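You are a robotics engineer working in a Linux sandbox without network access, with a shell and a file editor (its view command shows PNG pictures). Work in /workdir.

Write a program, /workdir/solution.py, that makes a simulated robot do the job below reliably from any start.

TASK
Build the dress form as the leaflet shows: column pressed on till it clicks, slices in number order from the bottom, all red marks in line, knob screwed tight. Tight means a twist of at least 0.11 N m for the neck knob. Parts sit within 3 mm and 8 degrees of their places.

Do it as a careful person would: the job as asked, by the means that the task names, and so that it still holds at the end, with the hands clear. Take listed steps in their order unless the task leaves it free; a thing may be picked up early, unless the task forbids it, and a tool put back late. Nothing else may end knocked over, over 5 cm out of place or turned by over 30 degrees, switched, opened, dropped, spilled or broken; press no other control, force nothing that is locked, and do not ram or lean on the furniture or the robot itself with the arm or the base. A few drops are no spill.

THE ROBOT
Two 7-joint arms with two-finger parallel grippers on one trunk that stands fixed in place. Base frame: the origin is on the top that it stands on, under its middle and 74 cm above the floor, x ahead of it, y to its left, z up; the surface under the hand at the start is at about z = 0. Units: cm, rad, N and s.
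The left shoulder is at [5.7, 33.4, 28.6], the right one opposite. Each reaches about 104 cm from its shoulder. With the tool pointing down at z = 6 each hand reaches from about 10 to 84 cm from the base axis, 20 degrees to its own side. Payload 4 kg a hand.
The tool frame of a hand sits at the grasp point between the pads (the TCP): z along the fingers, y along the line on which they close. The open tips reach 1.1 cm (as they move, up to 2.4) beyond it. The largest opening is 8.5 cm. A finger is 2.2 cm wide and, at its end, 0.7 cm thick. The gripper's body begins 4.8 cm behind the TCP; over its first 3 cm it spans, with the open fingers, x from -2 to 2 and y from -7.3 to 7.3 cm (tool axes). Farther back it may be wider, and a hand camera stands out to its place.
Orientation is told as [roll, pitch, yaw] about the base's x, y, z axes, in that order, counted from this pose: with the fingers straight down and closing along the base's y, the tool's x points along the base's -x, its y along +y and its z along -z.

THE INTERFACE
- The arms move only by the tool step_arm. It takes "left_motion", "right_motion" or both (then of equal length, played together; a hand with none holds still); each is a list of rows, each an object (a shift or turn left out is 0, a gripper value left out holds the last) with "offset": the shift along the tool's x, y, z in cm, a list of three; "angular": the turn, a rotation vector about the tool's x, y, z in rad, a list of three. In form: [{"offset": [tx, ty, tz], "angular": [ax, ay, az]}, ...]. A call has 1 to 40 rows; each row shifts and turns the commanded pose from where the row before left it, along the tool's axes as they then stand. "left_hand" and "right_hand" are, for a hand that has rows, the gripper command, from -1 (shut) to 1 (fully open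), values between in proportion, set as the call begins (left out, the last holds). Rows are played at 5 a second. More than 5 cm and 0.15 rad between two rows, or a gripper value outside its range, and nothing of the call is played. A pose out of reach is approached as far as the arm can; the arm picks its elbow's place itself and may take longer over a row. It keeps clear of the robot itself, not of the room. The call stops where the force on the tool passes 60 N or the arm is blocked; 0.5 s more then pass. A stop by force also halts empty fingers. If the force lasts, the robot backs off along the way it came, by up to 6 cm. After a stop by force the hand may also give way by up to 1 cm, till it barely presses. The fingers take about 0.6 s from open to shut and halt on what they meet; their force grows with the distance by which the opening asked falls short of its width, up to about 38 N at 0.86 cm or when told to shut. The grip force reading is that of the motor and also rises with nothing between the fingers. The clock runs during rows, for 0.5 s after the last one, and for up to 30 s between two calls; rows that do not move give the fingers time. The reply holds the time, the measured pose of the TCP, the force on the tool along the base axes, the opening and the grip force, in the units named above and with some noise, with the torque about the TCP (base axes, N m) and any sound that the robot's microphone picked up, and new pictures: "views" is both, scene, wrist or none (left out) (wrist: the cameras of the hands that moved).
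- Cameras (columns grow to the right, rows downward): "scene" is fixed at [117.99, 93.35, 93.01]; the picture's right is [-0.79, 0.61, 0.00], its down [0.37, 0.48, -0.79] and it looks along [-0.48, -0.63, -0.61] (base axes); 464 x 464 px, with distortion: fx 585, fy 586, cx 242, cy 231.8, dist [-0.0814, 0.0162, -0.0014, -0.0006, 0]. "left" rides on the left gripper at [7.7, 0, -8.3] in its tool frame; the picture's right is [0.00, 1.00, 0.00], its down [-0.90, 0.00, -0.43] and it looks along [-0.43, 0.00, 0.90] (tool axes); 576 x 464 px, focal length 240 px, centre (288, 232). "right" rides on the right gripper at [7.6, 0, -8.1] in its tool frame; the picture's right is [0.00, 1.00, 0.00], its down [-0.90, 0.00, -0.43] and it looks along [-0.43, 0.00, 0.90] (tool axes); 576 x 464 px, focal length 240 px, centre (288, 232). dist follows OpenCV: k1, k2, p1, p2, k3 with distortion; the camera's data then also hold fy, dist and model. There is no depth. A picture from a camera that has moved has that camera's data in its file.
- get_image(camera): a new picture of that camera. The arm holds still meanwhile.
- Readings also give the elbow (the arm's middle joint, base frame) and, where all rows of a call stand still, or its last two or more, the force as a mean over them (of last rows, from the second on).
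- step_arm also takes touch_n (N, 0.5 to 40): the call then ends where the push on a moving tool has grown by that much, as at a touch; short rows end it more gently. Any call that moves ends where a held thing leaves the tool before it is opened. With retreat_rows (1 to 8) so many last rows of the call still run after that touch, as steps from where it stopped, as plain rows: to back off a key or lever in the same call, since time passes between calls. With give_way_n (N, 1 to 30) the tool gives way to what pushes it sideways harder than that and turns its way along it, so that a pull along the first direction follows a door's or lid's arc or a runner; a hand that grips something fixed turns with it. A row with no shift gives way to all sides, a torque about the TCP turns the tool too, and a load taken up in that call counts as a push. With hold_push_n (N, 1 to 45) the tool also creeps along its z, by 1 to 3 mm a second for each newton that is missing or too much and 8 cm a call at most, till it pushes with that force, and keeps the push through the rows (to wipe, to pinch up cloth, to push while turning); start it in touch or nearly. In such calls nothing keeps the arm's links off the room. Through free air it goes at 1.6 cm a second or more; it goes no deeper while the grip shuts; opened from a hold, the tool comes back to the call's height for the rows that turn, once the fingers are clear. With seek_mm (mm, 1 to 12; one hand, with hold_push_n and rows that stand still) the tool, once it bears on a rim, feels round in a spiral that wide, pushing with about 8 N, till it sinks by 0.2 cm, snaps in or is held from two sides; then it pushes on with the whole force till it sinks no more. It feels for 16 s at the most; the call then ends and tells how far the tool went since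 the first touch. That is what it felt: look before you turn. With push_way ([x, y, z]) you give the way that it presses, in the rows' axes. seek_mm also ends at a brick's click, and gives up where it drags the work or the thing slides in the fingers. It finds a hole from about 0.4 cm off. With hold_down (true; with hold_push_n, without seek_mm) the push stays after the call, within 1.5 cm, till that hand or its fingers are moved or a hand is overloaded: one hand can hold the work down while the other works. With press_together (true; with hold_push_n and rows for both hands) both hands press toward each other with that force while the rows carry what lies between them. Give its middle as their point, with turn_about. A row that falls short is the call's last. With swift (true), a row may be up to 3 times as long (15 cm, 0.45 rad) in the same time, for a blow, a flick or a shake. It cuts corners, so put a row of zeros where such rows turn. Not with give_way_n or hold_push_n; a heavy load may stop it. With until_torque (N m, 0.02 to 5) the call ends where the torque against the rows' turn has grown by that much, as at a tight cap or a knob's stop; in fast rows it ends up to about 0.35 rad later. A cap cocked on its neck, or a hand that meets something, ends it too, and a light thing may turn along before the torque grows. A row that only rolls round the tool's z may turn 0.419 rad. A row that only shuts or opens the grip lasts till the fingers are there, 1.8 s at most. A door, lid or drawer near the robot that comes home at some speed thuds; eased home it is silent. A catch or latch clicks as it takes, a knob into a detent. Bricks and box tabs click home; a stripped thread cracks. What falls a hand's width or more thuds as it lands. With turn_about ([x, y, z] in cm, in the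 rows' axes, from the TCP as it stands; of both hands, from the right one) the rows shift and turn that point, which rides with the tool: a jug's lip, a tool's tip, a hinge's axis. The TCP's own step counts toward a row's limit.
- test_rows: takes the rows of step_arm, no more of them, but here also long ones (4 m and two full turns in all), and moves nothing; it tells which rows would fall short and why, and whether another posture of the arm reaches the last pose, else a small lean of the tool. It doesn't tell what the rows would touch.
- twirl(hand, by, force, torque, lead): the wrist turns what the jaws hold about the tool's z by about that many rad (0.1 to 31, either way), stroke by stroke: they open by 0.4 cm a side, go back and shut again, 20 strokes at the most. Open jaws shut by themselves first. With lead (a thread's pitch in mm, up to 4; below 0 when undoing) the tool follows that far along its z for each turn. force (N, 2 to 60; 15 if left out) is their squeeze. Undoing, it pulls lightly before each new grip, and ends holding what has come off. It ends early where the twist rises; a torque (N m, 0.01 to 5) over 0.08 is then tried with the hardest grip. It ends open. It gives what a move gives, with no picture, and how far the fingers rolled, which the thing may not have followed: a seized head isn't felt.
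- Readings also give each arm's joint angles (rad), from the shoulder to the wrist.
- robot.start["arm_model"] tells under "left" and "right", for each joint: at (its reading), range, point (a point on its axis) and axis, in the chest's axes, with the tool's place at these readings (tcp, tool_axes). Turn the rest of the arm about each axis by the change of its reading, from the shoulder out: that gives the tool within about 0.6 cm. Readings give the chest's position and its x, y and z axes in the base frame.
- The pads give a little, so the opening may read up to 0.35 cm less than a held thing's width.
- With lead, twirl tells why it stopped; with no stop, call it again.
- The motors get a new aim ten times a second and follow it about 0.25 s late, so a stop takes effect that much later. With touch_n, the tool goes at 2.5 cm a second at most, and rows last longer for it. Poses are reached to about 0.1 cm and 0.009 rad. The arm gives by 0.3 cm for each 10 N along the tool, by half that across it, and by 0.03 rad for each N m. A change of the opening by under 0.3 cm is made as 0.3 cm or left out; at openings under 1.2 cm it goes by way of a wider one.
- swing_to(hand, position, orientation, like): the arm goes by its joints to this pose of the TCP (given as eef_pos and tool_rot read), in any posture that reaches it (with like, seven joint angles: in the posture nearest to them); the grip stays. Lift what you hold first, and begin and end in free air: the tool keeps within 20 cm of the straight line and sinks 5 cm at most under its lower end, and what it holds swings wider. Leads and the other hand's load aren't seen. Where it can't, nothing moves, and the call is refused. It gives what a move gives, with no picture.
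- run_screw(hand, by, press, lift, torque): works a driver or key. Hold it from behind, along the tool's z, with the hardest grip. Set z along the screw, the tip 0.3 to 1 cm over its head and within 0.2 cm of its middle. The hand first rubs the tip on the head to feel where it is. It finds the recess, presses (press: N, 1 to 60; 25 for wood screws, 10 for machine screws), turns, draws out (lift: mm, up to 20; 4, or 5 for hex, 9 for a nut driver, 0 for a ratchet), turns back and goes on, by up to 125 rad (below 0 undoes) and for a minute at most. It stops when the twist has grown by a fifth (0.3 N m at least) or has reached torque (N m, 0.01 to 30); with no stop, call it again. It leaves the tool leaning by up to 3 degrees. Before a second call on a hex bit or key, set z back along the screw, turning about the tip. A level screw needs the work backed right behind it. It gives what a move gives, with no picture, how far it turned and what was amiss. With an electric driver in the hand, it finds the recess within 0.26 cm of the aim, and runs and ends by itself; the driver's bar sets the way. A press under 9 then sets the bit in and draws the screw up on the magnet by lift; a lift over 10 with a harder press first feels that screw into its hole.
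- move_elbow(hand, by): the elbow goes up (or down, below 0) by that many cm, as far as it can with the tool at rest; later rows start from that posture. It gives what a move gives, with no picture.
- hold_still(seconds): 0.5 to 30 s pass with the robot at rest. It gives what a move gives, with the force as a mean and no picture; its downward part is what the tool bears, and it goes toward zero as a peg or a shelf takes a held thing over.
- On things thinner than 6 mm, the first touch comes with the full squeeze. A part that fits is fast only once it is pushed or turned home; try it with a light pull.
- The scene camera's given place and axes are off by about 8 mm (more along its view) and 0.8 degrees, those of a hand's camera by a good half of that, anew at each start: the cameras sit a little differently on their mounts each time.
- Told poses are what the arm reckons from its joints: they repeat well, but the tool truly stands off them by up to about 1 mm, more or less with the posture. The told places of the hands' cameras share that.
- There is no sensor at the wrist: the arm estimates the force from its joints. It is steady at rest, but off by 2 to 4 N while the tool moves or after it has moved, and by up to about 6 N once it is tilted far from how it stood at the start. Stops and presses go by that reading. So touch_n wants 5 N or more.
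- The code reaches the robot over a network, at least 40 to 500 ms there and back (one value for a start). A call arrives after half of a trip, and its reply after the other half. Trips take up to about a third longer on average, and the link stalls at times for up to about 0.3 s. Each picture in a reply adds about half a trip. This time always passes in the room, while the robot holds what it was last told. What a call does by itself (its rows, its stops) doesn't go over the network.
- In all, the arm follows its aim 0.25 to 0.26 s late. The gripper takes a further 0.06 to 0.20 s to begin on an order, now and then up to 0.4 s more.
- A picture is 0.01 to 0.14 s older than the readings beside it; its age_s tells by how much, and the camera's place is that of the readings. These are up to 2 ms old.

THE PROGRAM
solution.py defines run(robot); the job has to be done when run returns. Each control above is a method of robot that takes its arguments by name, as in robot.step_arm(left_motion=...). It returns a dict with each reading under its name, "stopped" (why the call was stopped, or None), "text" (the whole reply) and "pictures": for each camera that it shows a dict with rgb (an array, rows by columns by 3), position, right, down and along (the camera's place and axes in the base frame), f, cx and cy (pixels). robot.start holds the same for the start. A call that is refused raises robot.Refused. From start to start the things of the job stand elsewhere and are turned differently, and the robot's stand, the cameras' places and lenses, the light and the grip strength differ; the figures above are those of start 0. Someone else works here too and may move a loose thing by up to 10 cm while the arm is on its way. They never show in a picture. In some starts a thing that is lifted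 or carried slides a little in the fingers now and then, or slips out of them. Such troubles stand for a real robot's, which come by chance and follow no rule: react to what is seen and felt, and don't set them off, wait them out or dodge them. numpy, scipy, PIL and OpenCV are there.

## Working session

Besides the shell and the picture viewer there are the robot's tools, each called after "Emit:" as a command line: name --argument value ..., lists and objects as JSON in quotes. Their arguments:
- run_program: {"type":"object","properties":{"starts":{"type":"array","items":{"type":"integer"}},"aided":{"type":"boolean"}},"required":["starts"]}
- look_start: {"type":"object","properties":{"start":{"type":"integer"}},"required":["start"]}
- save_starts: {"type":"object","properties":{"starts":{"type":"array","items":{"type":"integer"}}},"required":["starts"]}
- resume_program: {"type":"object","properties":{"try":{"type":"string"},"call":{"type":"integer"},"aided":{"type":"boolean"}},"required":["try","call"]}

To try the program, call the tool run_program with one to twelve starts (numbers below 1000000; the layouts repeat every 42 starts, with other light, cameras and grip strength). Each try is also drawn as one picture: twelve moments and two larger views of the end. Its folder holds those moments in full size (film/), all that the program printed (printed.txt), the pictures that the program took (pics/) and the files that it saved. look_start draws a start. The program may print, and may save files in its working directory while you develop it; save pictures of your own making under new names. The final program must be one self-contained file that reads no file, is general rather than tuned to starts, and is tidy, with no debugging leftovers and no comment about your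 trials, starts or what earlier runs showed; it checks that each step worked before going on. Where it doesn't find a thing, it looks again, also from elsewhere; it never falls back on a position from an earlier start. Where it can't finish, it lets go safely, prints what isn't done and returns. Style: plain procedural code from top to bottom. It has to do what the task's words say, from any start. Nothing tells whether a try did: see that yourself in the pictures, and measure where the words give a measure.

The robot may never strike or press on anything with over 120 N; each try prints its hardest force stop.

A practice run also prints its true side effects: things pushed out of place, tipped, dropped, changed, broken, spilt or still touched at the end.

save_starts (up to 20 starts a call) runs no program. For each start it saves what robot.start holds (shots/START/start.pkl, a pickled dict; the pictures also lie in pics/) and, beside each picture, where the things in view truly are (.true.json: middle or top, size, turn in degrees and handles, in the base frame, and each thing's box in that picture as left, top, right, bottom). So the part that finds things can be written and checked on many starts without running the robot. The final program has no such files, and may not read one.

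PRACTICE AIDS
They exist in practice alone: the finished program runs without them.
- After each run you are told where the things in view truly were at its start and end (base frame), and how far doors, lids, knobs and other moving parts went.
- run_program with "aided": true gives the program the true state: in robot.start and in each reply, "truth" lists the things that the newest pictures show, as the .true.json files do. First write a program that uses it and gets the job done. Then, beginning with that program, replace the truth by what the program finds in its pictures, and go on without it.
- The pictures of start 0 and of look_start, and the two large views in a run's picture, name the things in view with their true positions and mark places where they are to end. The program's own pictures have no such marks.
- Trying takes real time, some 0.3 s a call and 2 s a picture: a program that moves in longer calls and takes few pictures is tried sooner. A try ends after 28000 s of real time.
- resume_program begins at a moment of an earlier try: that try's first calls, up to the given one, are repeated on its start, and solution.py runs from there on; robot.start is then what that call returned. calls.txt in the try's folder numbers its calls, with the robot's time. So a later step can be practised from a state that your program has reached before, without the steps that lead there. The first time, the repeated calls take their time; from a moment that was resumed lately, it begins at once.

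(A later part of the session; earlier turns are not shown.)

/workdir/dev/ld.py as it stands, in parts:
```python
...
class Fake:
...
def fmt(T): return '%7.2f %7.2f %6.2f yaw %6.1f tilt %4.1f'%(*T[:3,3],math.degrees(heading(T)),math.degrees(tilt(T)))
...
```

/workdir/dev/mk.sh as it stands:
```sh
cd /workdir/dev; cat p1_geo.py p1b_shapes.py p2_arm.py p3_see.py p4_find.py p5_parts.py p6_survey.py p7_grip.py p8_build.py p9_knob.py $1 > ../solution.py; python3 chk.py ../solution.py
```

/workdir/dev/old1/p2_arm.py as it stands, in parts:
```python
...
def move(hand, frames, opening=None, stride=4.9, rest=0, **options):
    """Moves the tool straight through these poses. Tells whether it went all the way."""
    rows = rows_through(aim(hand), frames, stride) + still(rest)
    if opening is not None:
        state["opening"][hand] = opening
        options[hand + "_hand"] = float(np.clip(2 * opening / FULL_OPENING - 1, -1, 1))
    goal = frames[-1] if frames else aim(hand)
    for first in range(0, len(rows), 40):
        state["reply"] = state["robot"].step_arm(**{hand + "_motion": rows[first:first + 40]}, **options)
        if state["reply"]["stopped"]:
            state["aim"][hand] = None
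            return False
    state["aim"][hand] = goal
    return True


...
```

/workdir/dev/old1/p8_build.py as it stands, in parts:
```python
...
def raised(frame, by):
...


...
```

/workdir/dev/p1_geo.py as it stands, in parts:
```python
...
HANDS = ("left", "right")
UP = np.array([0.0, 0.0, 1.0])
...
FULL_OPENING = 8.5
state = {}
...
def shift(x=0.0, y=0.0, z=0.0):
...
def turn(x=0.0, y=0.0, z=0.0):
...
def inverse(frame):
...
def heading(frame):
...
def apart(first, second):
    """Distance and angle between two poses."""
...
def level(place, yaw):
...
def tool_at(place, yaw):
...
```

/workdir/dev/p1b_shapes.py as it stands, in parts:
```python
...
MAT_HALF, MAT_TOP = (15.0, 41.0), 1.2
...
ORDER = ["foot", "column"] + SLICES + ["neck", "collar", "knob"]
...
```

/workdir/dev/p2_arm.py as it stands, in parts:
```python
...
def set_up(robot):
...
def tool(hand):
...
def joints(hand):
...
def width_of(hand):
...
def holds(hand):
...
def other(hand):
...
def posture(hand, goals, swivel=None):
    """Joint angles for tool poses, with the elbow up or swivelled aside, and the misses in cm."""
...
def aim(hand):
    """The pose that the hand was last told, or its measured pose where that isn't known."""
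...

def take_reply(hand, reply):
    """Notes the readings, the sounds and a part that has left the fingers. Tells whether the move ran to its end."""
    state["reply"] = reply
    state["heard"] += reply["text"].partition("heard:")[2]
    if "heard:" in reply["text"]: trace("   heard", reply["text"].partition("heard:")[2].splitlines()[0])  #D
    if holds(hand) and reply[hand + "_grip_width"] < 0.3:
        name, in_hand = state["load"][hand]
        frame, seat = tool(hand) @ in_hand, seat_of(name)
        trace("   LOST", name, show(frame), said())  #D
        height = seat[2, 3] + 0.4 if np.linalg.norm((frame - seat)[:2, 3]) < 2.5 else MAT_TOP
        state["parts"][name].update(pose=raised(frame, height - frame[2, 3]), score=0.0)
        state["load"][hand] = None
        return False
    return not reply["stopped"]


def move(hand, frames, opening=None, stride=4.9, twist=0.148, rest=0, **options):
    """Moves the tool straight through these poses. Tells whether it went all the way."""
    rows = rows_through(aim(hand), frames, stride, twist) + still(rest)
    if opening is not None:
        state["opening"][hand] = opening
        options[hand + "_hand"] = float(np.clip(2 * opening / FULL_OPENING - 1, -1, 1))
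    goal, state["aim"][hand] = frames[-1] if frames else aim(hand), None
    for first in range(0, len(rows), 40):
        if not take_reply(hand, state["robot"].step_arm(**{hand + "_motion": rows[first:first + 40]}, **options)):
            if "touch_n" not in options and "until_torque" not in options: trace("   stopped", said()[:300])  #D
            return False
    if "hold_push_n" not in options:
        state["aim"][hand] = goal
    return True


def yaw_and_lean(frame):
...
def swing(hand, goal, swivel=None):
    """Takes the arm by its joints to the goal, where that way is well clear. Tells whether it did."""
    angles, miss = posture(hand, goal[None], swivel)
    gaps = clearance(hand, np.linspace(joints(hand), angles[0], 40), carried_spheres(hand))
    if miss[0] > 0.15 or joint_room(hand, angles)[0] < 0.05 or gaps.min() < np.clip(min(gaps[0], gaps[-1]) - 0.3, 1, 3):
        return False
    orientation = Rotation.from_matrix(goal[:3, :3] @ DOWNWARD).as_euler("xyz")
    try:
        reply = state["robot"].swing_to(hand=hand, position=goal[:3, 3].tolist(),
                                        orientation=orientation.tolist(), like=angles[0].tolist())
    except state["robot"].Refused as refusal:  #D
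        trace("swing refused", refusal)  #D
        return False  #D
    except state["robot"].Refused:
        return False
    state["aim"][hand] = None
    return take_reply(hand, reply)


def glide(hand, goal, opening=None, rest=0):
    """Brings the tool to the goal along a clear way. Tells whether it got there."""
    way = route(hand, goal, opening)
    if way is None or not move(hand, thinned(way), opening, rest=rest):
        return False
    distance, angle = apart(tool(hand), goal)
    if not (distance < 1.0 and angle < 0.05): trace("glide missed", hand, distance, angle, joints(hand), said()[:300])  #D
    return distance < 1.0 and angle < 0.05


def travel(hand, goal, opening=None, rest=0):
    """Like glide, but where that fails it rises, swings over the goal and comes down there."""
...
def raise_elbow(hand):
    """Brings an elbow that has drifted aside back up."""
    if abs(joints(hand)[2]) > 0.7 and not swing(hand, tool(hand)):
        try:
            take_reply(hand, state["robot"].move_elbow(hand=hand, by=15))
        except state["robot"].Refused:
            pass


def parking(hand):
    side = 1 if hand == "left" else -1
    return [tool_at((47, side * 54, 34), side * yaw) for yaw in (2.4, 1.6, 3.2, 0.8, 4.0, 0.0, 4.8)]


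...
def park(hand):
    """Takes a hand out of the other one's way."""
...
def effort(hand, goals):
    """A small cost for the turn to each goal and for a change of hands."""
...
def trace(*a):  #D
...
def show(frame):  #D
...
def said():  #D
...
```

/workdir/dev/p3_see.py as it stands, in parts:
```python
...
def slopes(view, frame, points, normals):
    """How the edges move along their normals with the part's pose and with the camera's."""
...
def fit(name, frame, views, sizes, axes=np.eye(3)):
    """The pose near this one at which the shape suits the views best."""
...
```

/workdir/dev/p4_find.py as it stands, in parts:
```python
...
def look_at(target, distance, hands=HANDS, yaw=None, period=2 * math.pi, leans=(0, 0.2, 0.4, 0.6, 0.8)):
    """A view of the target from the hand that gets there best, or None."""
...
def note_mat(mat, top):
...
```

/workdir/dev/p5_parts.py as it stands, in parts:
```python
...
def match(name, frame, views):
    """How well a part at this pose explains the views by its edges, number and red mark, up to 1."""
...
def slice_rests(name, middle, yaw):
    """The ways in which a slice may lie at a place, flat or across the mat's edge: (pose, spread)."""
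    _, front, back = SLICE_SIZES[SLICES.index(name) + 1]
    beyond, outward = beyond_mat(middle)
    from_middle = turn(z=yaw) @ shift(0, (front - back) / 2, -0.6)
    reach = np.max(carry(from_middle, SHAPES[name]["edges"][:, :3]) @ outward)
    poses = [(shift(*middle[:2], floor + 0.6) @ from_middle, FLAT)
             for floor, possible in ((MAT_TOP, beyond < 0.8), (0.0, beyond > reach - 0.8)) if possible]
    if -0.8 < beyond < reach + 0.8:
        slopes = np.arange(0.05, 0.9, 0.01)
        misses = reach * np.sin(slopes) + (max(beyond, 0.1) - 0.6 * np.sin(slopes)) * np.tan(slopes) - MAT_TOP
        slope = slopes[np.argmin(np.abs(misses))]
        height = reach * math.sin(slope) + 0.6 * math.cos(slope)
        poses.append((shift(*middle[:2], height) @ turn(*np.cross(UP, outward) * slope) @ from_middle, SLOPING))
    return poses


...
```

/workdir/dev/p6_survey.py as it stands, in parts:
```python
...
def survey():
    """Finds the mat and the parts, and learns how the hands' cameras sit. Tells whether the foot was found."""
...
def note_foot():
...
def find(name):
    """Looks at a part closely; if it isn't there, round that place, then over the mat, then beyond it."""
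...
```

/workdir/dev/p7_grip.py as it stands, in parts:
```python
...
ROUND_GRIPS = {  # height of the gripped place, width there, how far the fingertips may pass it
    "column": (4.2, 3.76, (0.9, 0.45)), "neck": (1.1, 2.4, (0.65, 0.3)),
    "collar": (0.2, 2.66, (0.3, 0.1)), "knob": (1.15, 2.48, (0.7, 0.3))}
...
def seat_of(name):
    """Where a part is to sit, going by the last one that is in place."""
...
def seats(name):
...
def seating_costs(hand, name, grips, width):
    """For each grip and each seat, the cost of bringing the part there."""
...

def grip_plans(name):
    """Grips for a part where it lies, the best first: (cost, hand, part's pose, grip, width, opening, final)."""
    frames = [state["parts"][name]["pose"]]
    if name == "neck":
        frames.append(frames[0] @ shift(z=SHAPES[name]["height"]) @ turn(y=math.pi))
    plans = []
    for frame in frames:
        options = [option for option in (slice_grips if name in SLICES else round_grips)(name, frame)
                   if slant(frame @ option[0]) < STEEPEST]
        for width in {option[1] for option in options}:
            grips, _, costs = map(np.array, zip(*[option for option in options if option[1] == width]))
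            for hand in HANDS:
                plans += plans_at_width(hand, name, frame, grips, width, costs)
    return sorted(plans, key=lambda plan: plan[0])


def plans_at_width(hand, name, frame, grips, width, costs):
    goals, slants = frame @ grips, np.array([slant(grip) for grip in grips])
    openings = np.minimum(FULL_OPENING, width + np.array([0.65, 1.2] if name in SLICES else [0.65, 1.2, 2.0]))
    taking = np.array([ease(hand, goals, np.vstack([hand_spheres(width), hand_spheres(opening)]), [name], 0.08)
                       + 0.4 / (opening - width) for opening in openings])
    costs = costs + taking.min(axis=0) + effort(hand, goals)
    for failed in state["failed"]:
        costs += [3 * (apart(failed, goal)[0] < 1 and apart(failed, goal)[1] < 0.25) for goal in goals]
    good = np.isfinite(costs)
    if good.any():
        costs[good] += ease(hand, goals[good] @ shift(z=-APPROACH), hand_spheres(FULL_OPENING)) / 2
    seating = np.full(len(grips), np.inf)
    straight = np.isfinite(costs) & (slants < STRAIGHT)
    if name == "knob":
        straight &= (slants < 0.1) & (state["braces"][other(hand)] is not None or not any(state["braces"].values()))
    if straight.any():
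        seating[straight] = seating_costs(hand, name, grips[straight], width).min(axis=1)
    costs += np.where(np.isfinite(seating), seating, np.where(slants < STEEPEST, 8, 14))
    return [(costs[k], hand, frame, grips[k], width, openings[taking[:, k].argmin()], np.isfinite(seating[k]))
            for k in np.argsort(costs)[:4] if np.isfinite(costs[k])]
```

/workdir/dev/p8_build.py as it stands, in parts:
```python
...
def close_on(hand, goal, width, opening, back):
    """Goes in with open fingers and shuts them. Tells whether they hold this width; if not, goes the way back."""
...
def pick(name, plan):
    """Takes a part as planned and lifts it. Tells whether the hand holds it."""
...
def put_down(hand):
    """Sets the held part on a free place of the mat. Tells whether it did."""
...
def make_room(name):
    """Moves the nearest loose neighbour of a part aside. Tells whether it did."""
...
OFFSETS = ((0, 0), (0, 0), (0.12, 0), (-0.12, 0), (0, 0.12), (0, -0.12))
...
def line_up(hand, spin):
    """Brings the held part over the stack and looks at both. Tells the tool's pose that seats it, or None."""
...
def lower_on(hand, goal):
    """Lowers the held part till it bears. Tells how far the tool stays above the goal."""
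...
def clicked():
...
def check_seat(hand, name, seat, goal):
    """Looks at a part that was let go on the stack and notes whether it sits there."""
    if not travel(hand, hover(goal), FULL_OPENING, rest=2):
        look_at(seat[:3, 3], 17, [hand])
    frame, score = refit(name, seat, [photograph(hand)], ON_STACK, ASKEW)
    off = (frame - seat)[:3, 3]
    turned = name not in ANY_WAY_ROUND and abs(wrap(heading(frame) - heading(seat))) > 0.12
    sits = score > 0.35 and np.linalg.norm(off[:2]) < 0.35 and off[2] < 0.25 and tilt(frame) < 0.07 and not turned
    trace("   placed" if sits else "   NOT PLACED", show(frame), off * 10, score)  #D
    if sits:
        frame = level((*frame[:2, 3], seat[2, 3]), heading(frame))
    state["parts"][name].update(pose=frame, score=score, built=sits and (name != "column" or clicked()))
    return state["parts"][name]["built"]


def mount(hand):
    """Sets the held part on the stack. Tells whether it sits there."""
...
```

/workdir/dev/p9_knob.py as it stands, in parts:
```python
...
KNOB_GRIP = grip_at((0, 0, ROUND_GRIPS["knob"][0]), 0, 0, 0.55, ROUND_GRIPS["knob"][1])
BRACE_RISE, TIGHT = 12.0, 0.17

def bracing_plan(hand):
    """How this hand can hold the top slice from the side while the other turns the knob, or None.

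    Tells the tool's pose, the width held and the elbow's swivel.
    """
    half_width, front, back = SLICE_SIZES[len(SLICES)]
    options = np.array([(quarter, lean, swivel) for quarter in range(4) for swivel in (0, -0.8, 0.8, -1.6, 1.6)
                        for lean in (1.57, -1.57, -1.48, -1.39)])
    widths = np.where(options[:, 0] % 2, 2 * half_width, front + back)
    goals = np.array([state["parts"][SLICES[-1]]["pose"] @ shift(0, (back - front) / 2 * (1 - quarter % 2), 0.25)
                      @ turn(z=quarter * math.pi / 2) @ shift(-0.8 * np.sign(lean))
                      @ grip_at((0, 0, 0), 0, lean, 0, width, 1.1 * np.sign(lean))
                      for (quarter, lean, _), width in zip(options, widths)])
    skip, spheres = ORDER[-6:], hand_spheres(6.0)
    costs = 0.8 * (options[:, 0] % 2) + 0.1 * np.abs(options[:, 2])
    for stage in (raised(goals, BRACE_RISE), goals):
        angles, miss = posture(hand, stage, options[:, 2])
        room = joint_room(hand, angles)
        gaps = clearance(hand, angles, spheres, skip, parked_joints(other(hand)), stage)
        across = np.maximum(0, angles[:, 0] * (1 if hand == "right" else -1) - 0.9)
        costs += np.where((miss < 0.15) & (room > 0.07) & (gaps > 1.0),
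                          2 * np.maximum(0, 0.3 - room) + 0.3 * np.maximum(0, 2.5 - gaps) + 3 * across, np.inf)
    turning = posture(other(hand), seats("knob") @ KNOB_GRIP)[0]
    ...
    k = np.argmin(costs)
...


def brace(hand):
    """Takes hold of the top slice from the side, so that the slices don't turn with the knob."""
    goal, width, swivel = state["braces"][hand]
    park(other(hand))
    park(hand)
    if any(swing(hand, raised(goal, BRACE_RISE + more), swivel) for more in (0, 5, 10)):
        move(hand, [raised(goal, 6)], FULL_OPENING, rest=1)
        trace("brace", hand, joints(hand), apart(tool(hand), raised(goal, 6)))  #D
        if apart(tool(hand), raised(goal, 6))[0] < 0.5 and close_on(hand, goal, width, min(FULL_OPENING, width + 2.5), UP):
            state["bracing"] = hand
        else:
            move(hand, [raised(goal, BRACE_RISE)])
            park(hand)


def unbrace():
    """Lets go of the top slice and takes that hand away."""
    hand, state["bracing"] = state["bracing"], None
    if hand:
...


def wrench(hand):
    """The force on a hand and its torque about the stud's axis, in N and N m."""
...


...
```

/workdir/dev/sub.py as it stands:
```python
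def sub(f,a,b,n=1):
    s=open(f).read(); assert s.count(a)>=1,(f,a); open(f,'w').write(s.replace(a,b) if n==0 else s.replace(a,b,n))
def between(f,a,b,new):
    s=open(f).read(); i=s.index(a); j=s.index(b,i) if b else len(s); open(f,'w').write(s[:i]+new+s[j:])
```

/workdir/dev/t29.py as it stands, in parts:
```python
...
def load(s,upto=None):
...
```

```bash
cd /workdir; ls runs/013_start3 runs/011_start3 | head -40; cat runs/012_start3/printed.txt | cut -c1-300 | tail -30; cat dev/old1/p8_build.py | sed -n '/^def add/,$p'
```

```text
runs/011_start3:
calls.txt
film
film.png
log.pkl
pics
printed.txt
solution.py

runs/013_start3:
calls.txt
film
film.png
pics
printed.txt
solution.py
 889.9    shut 2.44 2.48 44.8 [ 1.29 -0.28 -0.14] [1.5, -0.1, 1.0]
 902.8 brace right [ 0.23  0.9   0.    1.57 -1.74  1.44 -0.66] (np.float64(0.03910811055761758), np.float64(0.0028307324373455624))
 908.1    shut 3.24 3.23 44.2 [ 0.27 -0.1   0.28] [-3.3, 1.4, -0.1]
True
 914.6    in hand [-0.93 -1.6  -0.05] [ 7.89 15.72  8.56] 0.64
 914.6    stack collar [56.58 11.79 26.10 yaw 90.8 tilt 0.1] [-0.23  0.87 -0.02] 0.76 off axis [ 0.05 -1.43]
 918.3    steer [-0.62  0.62 -0.  ] [ 0.62 -0.62  0.72]
 920.9    down [ 0.02 -0.42  6.82] True [0.2, 0.1, 0.6]
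 928.7    first turn 4.52 [ 0.12  0.65 -0.59  1.06  0.36  1.51  2.35] [-0.78 -2.42  5.82] [-0.7, 0.0, 4.8] [0.08, 0.05, 0.12] 
 931.0    pull False [-0.4  0.6  4.4] [1.6, 0.9, -8.9] 
 932.9    stopped stopped in row 4 (right hand): the held thing left the tool; the commanded pose is now the measured one
 932.9 no glide left [ 0.21  0.65 -0.55  0.77  0.35  1.78  2.24] [56.   4.  34.5]
False
-2.8 2.8
 940.9 back -2.15 1.12 [-0.07 -0.57  0.2 ] [0.9, 0.6, 0.4] [0.02, 0.22, 0.01] [-0.18, -0.06, -0.47] 3.4 
 942.7 shut -2.14 1.12 [ 0.03 -0.17  0.2 ] [0.9, 0.8, 0.9] [-0.03, 0.22, 0.01] [-0.16, -0.06, -0.49] 2.64 
 946.4 STOP -0.23 -0.28 [ 0.23 -0.37  0.2 ] [-0.2, -0.1, 0.4] [0.03, -0.11, 0.12] [-0.23, -0.07, -0.5] 2.64 stopped in row 7 (left hand): the torque grew by the amount asked; the commanded pose is now the measured one
 948.1 rest -0.23 -0.28 [ 0.23 -0.27  0.2 ] [-0.3, -0.2, 0.2] [0.02, -0.1, 0.12] [-0.23, -0.06, -0.51] 2.64 
 950.7 more -0.17 -0.29 [ 0.23 -0.37  0.2 ] [2.2, 0.4, 0.4] [-0.1, 0.28, 0.16] [-0.22, -0.06, -0.51] 2.64 
 952.8 more -0.12 -0.3 [ 0.13 -0.37  0.3 ] [0.2, -0.5, -0.3] [0.21, 0.05, 0.16] [-0.23, -0.06, -0.51] 2.64 
 954.9 more -0.06 -0.32 [ 0.23 -0.37  0.3 ] [0.5, -0.6, 0.1] [0.29, 0.02, 0.07] [-0.22, -0.06, -0.51] 2.64 
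 957.0 more -0.0 -0.33 [ 0.33 -0.17  0.3 ] [-0.4, -0.1, -0.2] [0.08, -0.07, 0.0] [-0.22, -0.06, -0.5] 2.64 
 959.2 more 0.04 -0.34 [ 0.33 -0.27  0.4 ] [0.7, -1.4, -0.5] [0.23, 0.0, -0.08] [-0.21, -0.06, -0.51] 2.64 
 961.3 more 0.1 -0.36 [ 0.33 -0.37  0.5 ] [1.2, 0.8, -0.5] [-0.05, 0.1, -0.02] [-0.23, -0.06, -0.52] 2.64 
 963.3 more 0.16 -0.37 [ 0.23 -0.37  0.2 ] [1.5, -0.5, -0.3] [0.06, 0.17, 0.03] [-0.22, -0.06, -0.53] 2.64 
 965.5 more 0.21 -0.38 [ 0.23 -0.17  0.2 ] [1.5, 0.9, -1.2] [-0.15, 0.14, 0.04] [-0.23, -0.06, -0.53] 2.64 
 967.5 more 0.26 -0.39 [ 0.13 -0.37  0.2 ] [1.8, 0.9, -1.2] [0.01, 0.28, 0.0] [-0.21, -0.06, -0.52] 2.64 
 969.7 more 0.33 -0.41 [ 0.33 -0.27  0.1 ] [1.3, -0.2, -0.3] [-0.05, 0.13, 0.11] [-0.23, -0.06, -0.53] 2.64 
 971.6 open 0.33 -0.41 [ 0.33 -0.27  0.1 ] [1.3, -0.2, -0.5] [-0.04, 0.13, 0.11] [-0.23, -0.06, -0.52] 3.44 
 984.6    heard  thud
def add(name):
    """Brings a part to its seat, turning it upright or moving it first where need be. Tells whether it sits."""
    for _ in range(6):
        if state["parts"][name]["pose"] is None or not confirm(name, close_views(name)):
            continue
        plans = grip_plans(name, True)
        if plans and pick(name, plans[0]):
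            hand = plans[0][1]
            if plans[0][6] and mount(hand):
                return True
            if state["load"][hand]:
                put_down(hand)
    return False
```

```bash
cd /workdir/dev; mkdir -p old2; cp p*.py old2/; cat > ed1.py <<'EOF'
from sub import *
between('p2_arm.py','def take_reply(hand, reply):','def move(hand','''def command(side, control, **arguments):
    """Calls a control for one hand and notes the readings, the sounds and a part that has left the fingers.

    Tells whether the call ran to its end.
    """
    state["aim"][side] = None
    try:
        reply = state["reply"] = getattr(state["robot"], control)(**arguments)
    except state["robot"].Refused as refusal:  #D
        trace("REFUSED", control, refusal)  #D
        return False  #D
    except state["robot"].Refused:
        return False
    state["heard"] += reply["text"].partition("heard:")[2]
    if "heard:" in reply["text"]: trace("   heard", reply["text"].partition("heard:")[2].splitlines()[0])  #D
    lost = [hand for hand in HANDS if holds(hand) and width_of(hand) < 0.3]
    for hand in lost:
        name, in_hand = state["load"][hand]
        frame, seat = tool(hand) @ in_hand, seat_of(name)
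        trace("   LOST", name, show(frame), said())  #D
        height = seat[2, 3] + 0.4 if np.linalg.norm((frame - seat)[:2, 3]) < 2.5 else MAT_TOP
        state["parts"][name].update(pose=raised(frame, height - frame[2, 3]), score=0.0)
        state["load"][hand] = None
    return not (lost or reply["stopped"])


''')
sub('p2_arm.py','''    goal, state["aim"][hand] = frames[-1] if frames else aim(hand), None
    for first in range(0, len(rows), 40):
        if not take_reply(hand, state["robot"].step_arm(**{hand + "_motion": rows[first:first + 40]}, **options)):
''','''    goal = frames[-1] if frames else aim(hand)
    for first in range(0, len(rows), 40):
        if not command(hand, "step_arm", **{hand + "_motion": rows[first:first + 40]}, **options):
''')
between('p2_arm.py','''    try:
        reply = state["robot"].swing_to''','def glide(','''    return command(hand, "swing_to", hand=hand, position=goal[:3, 3].tolist(), orientation=orientation.tolist(),
                   like=angles[0].tolist())


''')
between('p2_arm.py','''        try:
            take_reply(hand, state["robot"].move_elbow''','def parking(','''        command(hand, "move_elbow", hand=hand, by=15)


''')
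sub('p8_build.py','''    if sits:
        frame = level((*frame[:2, 3], seat[2, 3]), heading(frame))
    state["parts"][name].update(pose=frame, score=score, built=sits and (name != "column" or clicked()))
    return state["parts"][name]["built"]
''','''    built = clicked() if name == "column" else sits
    if built:
        frame = level((*frame[:2, 3], seat[2, 3]), heading(frame)) if sits else seat
    state["parts"][name].update(pose=frame, score=score, built=built)
    return built
''')
sub('p9_knob.py','BRACE_RISE, TIGHT = 12.0, 0.17','BRACE_RISE, PITCH_MM, TWIST = 12.0, 1.0, 0.2')
sub('p9_knob.py','''    costs = 0.8 * (options[:, 0] % 2) + 0.1 * np.abs(options[:, 2])
''','''    costs = 0.8 * (options[:, 0] % 2) + 0.1 * np.abs(options[:, 2]) + setbacks(goals)
''')
sub('p7_grip.py','''    costs = costs + taking.min(axis=0) + effort(hand, goals)
    for failed in state["failed"]:
        costs += [3 * (apart(failed, goal)[0] < 1 and apart(failed, goal)[1] < 0.25) for goal in goals]
''','''    costs = costs + taking.min(axis=0) + effort(hand, goals) + setbacks(goals)
''')
sub('p7_grip.py','''def grip_plans(name):''','''def setbacks(goals):
    """A cost for each tool pose that is like one that has failed."""
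    return np.array([sum(3.0 for failed in state["failed"] if np.less(apart(failed, goal), (1, 0.25)).all())
                     for goal in goals])


def grip_plans(name):''')
sub('p7_grip.py','''(state["braces"][other(hand)] is not None or not any(state["braces"].values()))''','''(state["braces"][other(hand)] is not None)''')
between('p9_knob.py','def brace(hand):','def unbrace','''def brace(hand):
    """Takes hold of the top slice from the side, so that the slices don't turn with the knob. Tells whether it did."""
    goal, width, swivel = state["braces"][hand]
    park(other(hand))
    park(hand)
    if any(swing(hand, raised(goal, BRACE_RISE + more), swivel) for more in (0, 5, 10)):
        move(hand, [raised(goal, 6)], FULL_OPENING, rest=1)
        trace("brace", hand, joints(hand), apart(tool(hand), raised(goal, 6)))  #D
        if apart(tool(hand), raised(goal, 6))[0] < 0.5 and close_on(hand, goal, width, min(FULL_OPENING, width + 2.5), UP):
            state["bracing"] = hand
            return True
        move(hand, [raised(goal, BRACE_RISE)])
        park(hand)
    state["failed"].append(goal)
    return False


''')
between('p9_knob.py','def wrench(hand):',None,'''def pull_on(hand):
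    """The upward force on a hand."""
    return state["reply"][hand + "_ft_force"][2]


def start_thread(hand):
    """Sets the held knob on the stud and turns it on a little. Tells whether it then stands a light pull."""
    in_hand = state["load"][hand][1]
    rolls = posture(hand, seats("knob") @ inverse(in_hand))[0][:, 6]
    spin = np.argmin(seating_costs(hand, "knob", inverse(in_hand)[None], width_of(hand))[0] + 0.7 * rolls) * math.pi / 4
    for offset in OFFSETS:
        goal = line_up(hand, spin) if holds(hand) else None
        if goal is None:
            break
        lower_on(hand, shift(*offset) @ goal)
        axis, by = shift(*offset) @ seat_of("knob"), np.clip(2.8 - joints(hand)[6], 1, 4.6)
        move(hand, [axis @ turn(z=-step) @ inverse(axis) @ aim(hand) for step in np.arange(0.14, by, 0.14)],
             rest=1, hold_push_n=5)
        trace("   first turn", by, joints(hand), (tool(hand) - goal)[:3, 3] * 10, state["reply"][hand + "_ft_force"], said()[:200])  #D
        move(hand, [raised(aim(hand), 0.2)], rest=2)
        bearing, before = tool(hand), pull_on(other(hand))
        for _ in range(5):
            move(hand, [raised(aim(hand), 0.3)], stride=0.15, rest=2)
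            trace("   pull", (tool(hand) - bearing)[:3, 3] * 10, state["reply"][hand + "_ft_force"], pull_on(other(hand)) - before, said()[:200])  #D
            if holds(hand) and pull_on(other(hand)) - before > 2.0:
                move(hand, [bearing], stride=0.3)
                return True
    return False


def knob_gap(hand):
    """Looks at the knob on the stud. Tells how far it stands above its seat, or None where it isn't there."""
    seat = seat_of("knob")
    views = [view for view in (look_at(seat[:3, 3] + UP, 15, [hand], leans=(0.6, 0.8, 1.0)),) if view]
    frame = fit("knob", raised(seat, 0.25), views, (0.07, 0.07, 0.3, 0.005, 0.005, 0.01))
    score = match("knob", frame, views)
    trace("   knob", show(frame), (frame - seat)[:3, 3] * 10, score)  #D
    state["parts"]["knob"].update(pose=frame, score=score)
    return (frame - seat)[2, 3] if score > 0.35 else None


def tighten(hand):
    """Turns the knob down its thread. Tells whether the twist has risen to what it should be."""
    grip = raised(seat_of("knob") @ KNOB_GRIP, 0.25)[:3, 3]
    for _ in range(5):
        move(hand, [], ROUND_GRIPS["knob"][1] + 0.9, rest=3)
        move(hand, [tool_at(grip, yaw_and_lean(tool(hand))[0])], stride=0.5, rest=1)
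        command(hand, "twirl", hand=hand, by=31, force=20, torque=TWIST, lead=PITCH_MM)
        trace("   twirl", joints(hand)[[2, 6]], (tool(hand)[:3, 3] - grip) * 10, width_of(hand), width_of(other(hand)), said()[:250])  #D
        tight = "rose to the torque" in state["reply"]["text"]
        if tight:
            break
    move(hand, [raised(aim(hand), by) for by in (0.7, 1.7, 3.2, 5)])
    return tight


def screw_on(hand):
    """Screws the held knob on while the other hand holds the top slice. Tells whether it is down and tight."""
    knob = state["parts"]["knob"]
    if brace(other(hand)) and start_thread(hand):
        state["load"][hand] = None
        for _ in range(3):
            tight, gap = tighten(hand), knob_gap(hand)
            knob["built"] = tight and gap is not None and gap < 0.25
            if knob["built"] or gap is None or not travel(hand, raised(seat_of("knob") @ KNOB_GRIP, 4), rest=1):
                break
    park(hand)
    unbrace()
    return knob["built"]


# ---------------------------------------------------------------- the job

def add(name):
    """Brings a part to its seat, first turning it upright or making room where need be. Tells whether it sits."""
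    for _ in range(12):
        if not state["parts"]["foot"]["built"] and find("foot"):
            note_foot()
        if not (state["parts"]["foot"]["built"] and (find(name) or find(name))):
            return False
        if name == "knob":
            state["braces"] = {hand: bracing_plan(hand) for hand in HANDS}
        plans = grip_plans(name)
        if not plans:
            make_room(name)
        elif pick(name, plans[0]):
            hand, final = plans[0][1], plans[0][6]
            if final and (screw_on(hand) if name == "knob" else mount(hand)):
                return True
            if holds(hand):
                put_down(hand)
        if any(holds(hand) for hand in HANDS):
            return False
    return False


def stand_back():
    """Lets go of what the hands still hold and takes them away."""
    for hand in HANDS:
        if holds(hand):
            put_down(hand)
    for hand in HANDS:
        park(hand)


def run(robot):
    set_up(robot)
    try:  #D
        build()  #D
    finally:  #D
        import pickle  #D
        pickle.dump((robot.start, state["views"]), open("log.pkl", "wb"))  #D


def build():  #D
    if survey():
        for name in ORDER[1:]:
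            if not add(name):
                break
        stand_back()
    missing = [name for name in ORDER if not state["parts"][name]["built"]]
    print("Not in place: " + ", ".join(missing) if missing else "The dress form is built and its knob is tight.")
''')
EOF
python3 ed1.py; sh mk.sh; grep -n take_reply p*.py; cat ld.py; cat t35.py
```

```text
shadows slopes in slice_rests
unused: ['slice_shape', 'label'] dups: []
import pickle,sys,os,glob,time,json
D=os.path.dirname(os.path.abspath('/workdir/dev/x'))
for f in sorted(glob.glob('/workdir/dev/p[0-9]*.py')): exec(compile(open(f).read(),f,'exec'))
from dv import save
np.set_printoptions(precision=3,suppress=True,linewidth=180)
class Fake:
    class Refused(Exception): pass
    def __init__(s,start): s.start=start
def old_view(L,w=8.53):
    h=L['hand']
    if h=='scene': return make_view(L['pic'])
    state['reply']={h+'_eef_pos':L['tool'][:3,3],h+'_tool_rot':Rotation.from_matrix(L['tool'][:3,:3]@DOWNWARD).as_euler('xyz'),h+'_grip_width':w}
    return make_view(L['pic'],h)
def overlay(view,items,centre=None,half=None,size=400,dots=True):
    if centre is None:
        px=project(view,carry(items[0][1],SHAPES[items[0][0]]['skin'])); centre=(px.min(0)+px.max(0))/2; half=half or max(20,(px.max(0)-px.min(0)).max()*0.62)
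    s=size/(2*half)
    M=np.array([[s,0,size/2-s*centre[0]],[0,s,size/2-s*centre[1]]])
    im=cv2.warpAffine(view['picture']['rgb'],M,(size,size),flags=cv2.INTER_CUBIC)
    for name,frame in items:
        if not dots: break
        pts,n,w=visible_edges(view,name,frame)
        if len(pts)==0: continue
        for p in project(view,carry(frame,pts))*s+M[:,2]:
            cv2.circle(im,(int(round(p[0]*16)),int(round(p[1]*16))),16,(0,255,255),-1,cv2.LINE_AA,4)
    return im
def fmt(T): return '%7.2f %7.2f %6.2f yaw %6.1f tilt %4.1f'%(*T[:3,3],math.degrees(heading(T)),math.degrees(tilt(T)))
def truth_items(start):
    T={}
    for t in start['truth']:
        if t['name']=='form slice':
            k=min(SLICE_SIZES,key=lambda k:abs(2*SLICE_SIZES[k][0]-t['size'][0])+abs(SLICE_SIZES[k][1]+SLICE_SIZES[k][2]-t['size'][1]))
            a,f,b=SLICE_SIZES[k]
            T[SLICES[k-1]]=(level((*t['centre'][:2],t['foot_top_z'][0]),math.radians(t['yaw']))@shift(y=(f-b)/2),t['tilt'],t)
        else: T[t['name'][5:]]=(level((*t['centre'][:2],t['foot_top_z'][0]),math.radians(t['yaw'])),t['tilt'],t)
    return T
def side_view(view,frame,ur,vr,res=0.016):
    ax=frame[:3,2]; u=unit(np.cross(ax,camera(view)[:3,3]-frame[:3,3]))
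    a,b=np.meshgrid(np.arange(ur[0],ur[1],res),np.arange(vr[1],vr[0],-res))
    im=sample(view['picture']['rgb'],project(view,frame[:3,3]+a[...,None]*u+b[...,None]*ax))
    im=np.ascontiguousarray(np.clip((im/255.)**0.75*300,0,255).astype(np.uint8))
    for i in np.arange(np.ceil(ur[0]*2),ur[1]*2):
        for j in np.arange(np.ceil(vr[0]*2),vr[1]*2):
            cv2.circle(im,(int((i/2-ur[0])/res+.5),int((vr[1]-j/2)/res+.5)),2 if (i%2==0 and j%2==0) else 1,(255,0,0) if i==0 or j==0 else (0,200,255),-1)
    return im
def ray_hit(view,px,z):
    c=camera(view);p=view['picture']; d=c[:3,:3]@[(px[0]+.5-p['cx'])/p['f'],(px[1]+.5-p['cy'])/p['f'],1]
    return c[:3,3]+d*(z-c[2,3])/d[2]
def load_view(L):
    h=L['hand']
    if not h: return make_view(L['picture'])
    state['reply']=dict(state['reply']); state['reply'].update({h+'_eef_pos':L['tool'][:3,3],h+'_tool_rot':Rotation.from_matrix(L['tool'][:3,:3]@DOWNWARD).as_euler('xyz'),h+'_grip_width':L['opening']})
    return make_view(L['picture'],h)
def load_survey(s,run='*'):
    start,LOG=pickle.load(open(sorted(glob.glob(f'../runs/{run}_start{s}/log.pkl'))[0 if run=='*' else -1],'rb')); set_up(Fake(start))
    return start,[load_view(L) for L in LOG]
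exec(open('/workdir/dev/ld.py').read())
src=open('p9_knob.py').read()
src=src.replace("plans.append((cost,","print('   ',hand,options[k],'cost %.2f room %.2f gap %.1f'%(cost,room[k],gaps[rolls,k].min()),rolls[[0,-1]],angles[k].round(1)) if cost<4.2 else 0; plans.append((cost,").replace('    trace("bracing plan"','    0 and trace("bracing plan"')
exec(src)
for s in map(int,sys.argv[1:]):
    start,st=pickle.load(open(f'/tmp/sv{s}.pkl','rb')); set_up(Fake(start)); state.update(st); note_mat(st['mat'],MAT_TOP); note_foot()
    for n in ORDER[1:-1]:
        p=state['parts'][n]; p['pose']=seat_of(n); p['built']=True
    print(s)
    for hand in HANDS: bracing_plan(hand)
```

```bash
cd /workdir/dev; cat > ed2.py <<'EOF'
from sub import *
sub('p2_arm.py','''    lost = [hand for hand in HANDS if holds''','''    if "left the tool" in reply["text"]:
        trace("   left the tool", said(), width_of(side))  #D
        state["reply"] = state["robot"].hold_still(seconds=1)
    lost = [hand for hand in HANDS if holds''')
sub('p2_arm.py','''    park(other(hand))
    raise_elbow(hand)


def effort''','''    if not state["bracing"]:
        park(other(hand))
    raise_elbow(hand)


def effort''')
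sub('p9_knob.py','''        state["load"][hand] = None
        for _ in range(3):''','''        state["load"][hand] = None
        knob["pose"] = raised(seat_of("knob"), 0.5)
        for _ in range(3):''')
sub('p9_knob.py','''                break
        stand_back()
''','''                break
    stand_back()
''')
sub('p5_parts.py','''        slopes = np.arange(0.05, 0.9, 0.01)
        misses = reach * np.sin(slopes) + (max(beyond, 0.1) - 0.6 * np.sin(slopes)) * np.tan(slopes) - MAT_TOP
        slope = slopes[np.argmin(np.abs(misses))]''','''        angles = np.arange(0.05, 0.9, 0.01)
        misses = reach * np.sin(angles) + (max(beyond, 0.1) - 0.6 * np.sin(angles)) * np.tan(angles) - MAT_TOP
        slope = angles[np.argmin(np.abs(misses))]''')
EOF
python3 ed2.py; sh mk.sh; ls /tmp/sv*.pkl; cat > t36.py <<'EOF'
exec(open('/workdir/dev/ld.py').read())
trace=lambda *a: None
for s in map(int,sys.argv[1:]):
    start,st=pickle.load(open(f'/tmp/sv{s}.pkl','rb')); set_up(Fake(start)); state.update(st); note_mat(st['mat'],MAT_TOP); note_foot()
    print(s, fmt(st['mat']), fmt(state['axis']))
    foot=state['axis']
    for dx,dy in ((0,0),(-4,0),(4,0),(0,6),(0,-6),(0,-14)):
        row=''
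        for yaw in range(0,360,22):
            state['parts']['foot']['pose']=level(foot[:3,3]+(dx,dy,0),math.radians(yaw))
            for n in ORDER[1:]: state['parts'][n].update(pose=None,built=False)
            for n in ORDER[1:-1]:
                p=state['parts'][n]; p['pose']=seat_of(n); p['built']=True
            b=[bracing_plan(h) is not None for h in HANDS]
            row+='.RLB'[2*b[0]+b[1]]
        print('  ',dx,dy,row)
EOF
OMP_NUM_THREADS=1 python3 t36.py 0 1 4 5 13 16
```

```text
unused: ['slice_shape', 'label'] dups: []
/tmp/sv0.pkl
/tmp/sv1.pkl
/tmp/sv12.pkl
/tmp/sv13.pkl
/tmp/sv15.pkl
/tmp/sv16.pkl
/tmp/sv18.pkl
/tmp/sv19.pkl
/tmp/sv2.pkl
/tmp/sv4.pkl
/tmp/sv5.pkl
/tmp/sv9.pkl
0   48.90    7.37   0.00 yaw    0.1 tilt  0.0   51.41    7.20   1.20 yaw   89.4 tilt  0.0
   0 0 BBBBBBBBBBBBBBBBB
   -4 0 BBBBBBBBBBRBBBRBB
   4 0 BBBBBBBBBBBBBBBBB
   0 6 BBBBBBBBBBBBBBBBB
   0 -6 BBBBBBBBBBBBBBBBB
   0 -14 BBBBBBBBBBBBBBBBB
1   43.83    4.28   0.00 yaw   45.0 tilt  0.0   49.58   10.10   1.20 yaw  156.4 tilt  0.0
   0 0 BBBBBBBBBBBBBBBBB
   -4 0 BBBBBBBBBBBBBBRBB
   4 0 BBBBBBLBBBBBBBBBB
   0 6 BBBBBBBBBBBBBBBBB
   0 -6 BBBBBBBBBBRBBBRBB
   0 -14 BBBBBBBBBBBBBBBBB
4   47.33    0.79   0.00 yaw   45.0 tilt  0.0   49.14    2.53   1.20 yaw  135.4 tilt  0.0
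   0 0 BBBBBBBBBBRBBBRBB
   -4 0 BBBBBBBBBBBBBBBBB
   4 0 BBBBBBBBBBBBBBBBB
   0 6 BBBBBBBBBBBBBBBBB
   0 -6 BBBBBBBBBBBBBBBBB
   0 -14 LBBBLBBBLBBBLBBBL
5   54.09    2.00   0.00 yaw    0.1 tilt  0.0   56.57    1.99   1.20 yaw   90.3 tilt  0.0
   0 0 BBBBBBBBBBBBBBBBB
   -4 0 BBBBBBBBBBBBBBBBB
   4 0 BBBBBBBBBBBBBBBBB
   0 6 BBBBBBBBBBBBBBLBB
   0 -6 BBBBBBBBBBBBBBBBB
   0 -14 LLLLLLLLLLLLLLLLL
13   49.01    7.04   0.00 yaw   -0.0 tilt  0.0   51.49    7.03   1.20 yaw   90.2 tilt  0.0
   0 0 BBBBBBBBBBBBBBBBB
   -4 0 BBBBBBBBBBRBBBRBB
   4 0 BBBBBBBBBBBBBBBBB
   0 6 BBBBBBBBBBBBBBBBB
   0 -6 BBBBBBBBBBBBBBBBB
   0 -14 BBBBBBBBBBBBBBBBB
16   49.05    6.82  -0.00 yaw    0.1 tilt  0.0   51.52    7.02   1.20 yaw   91.7 tilt  0.0
   0 0 BBBBBBBBBBBBBBBBB
   -4 0 BBBBBBBBBBRBBBRBB
   4 0 BBBBBBBBBBBBBBBBB
   0 6 BBBBBBBBBBBBBBBBB
   0 -6 BBBBBBBBBBBBBBBBB
   0 -14 BBBBBBBBBBBBBBBBB
```

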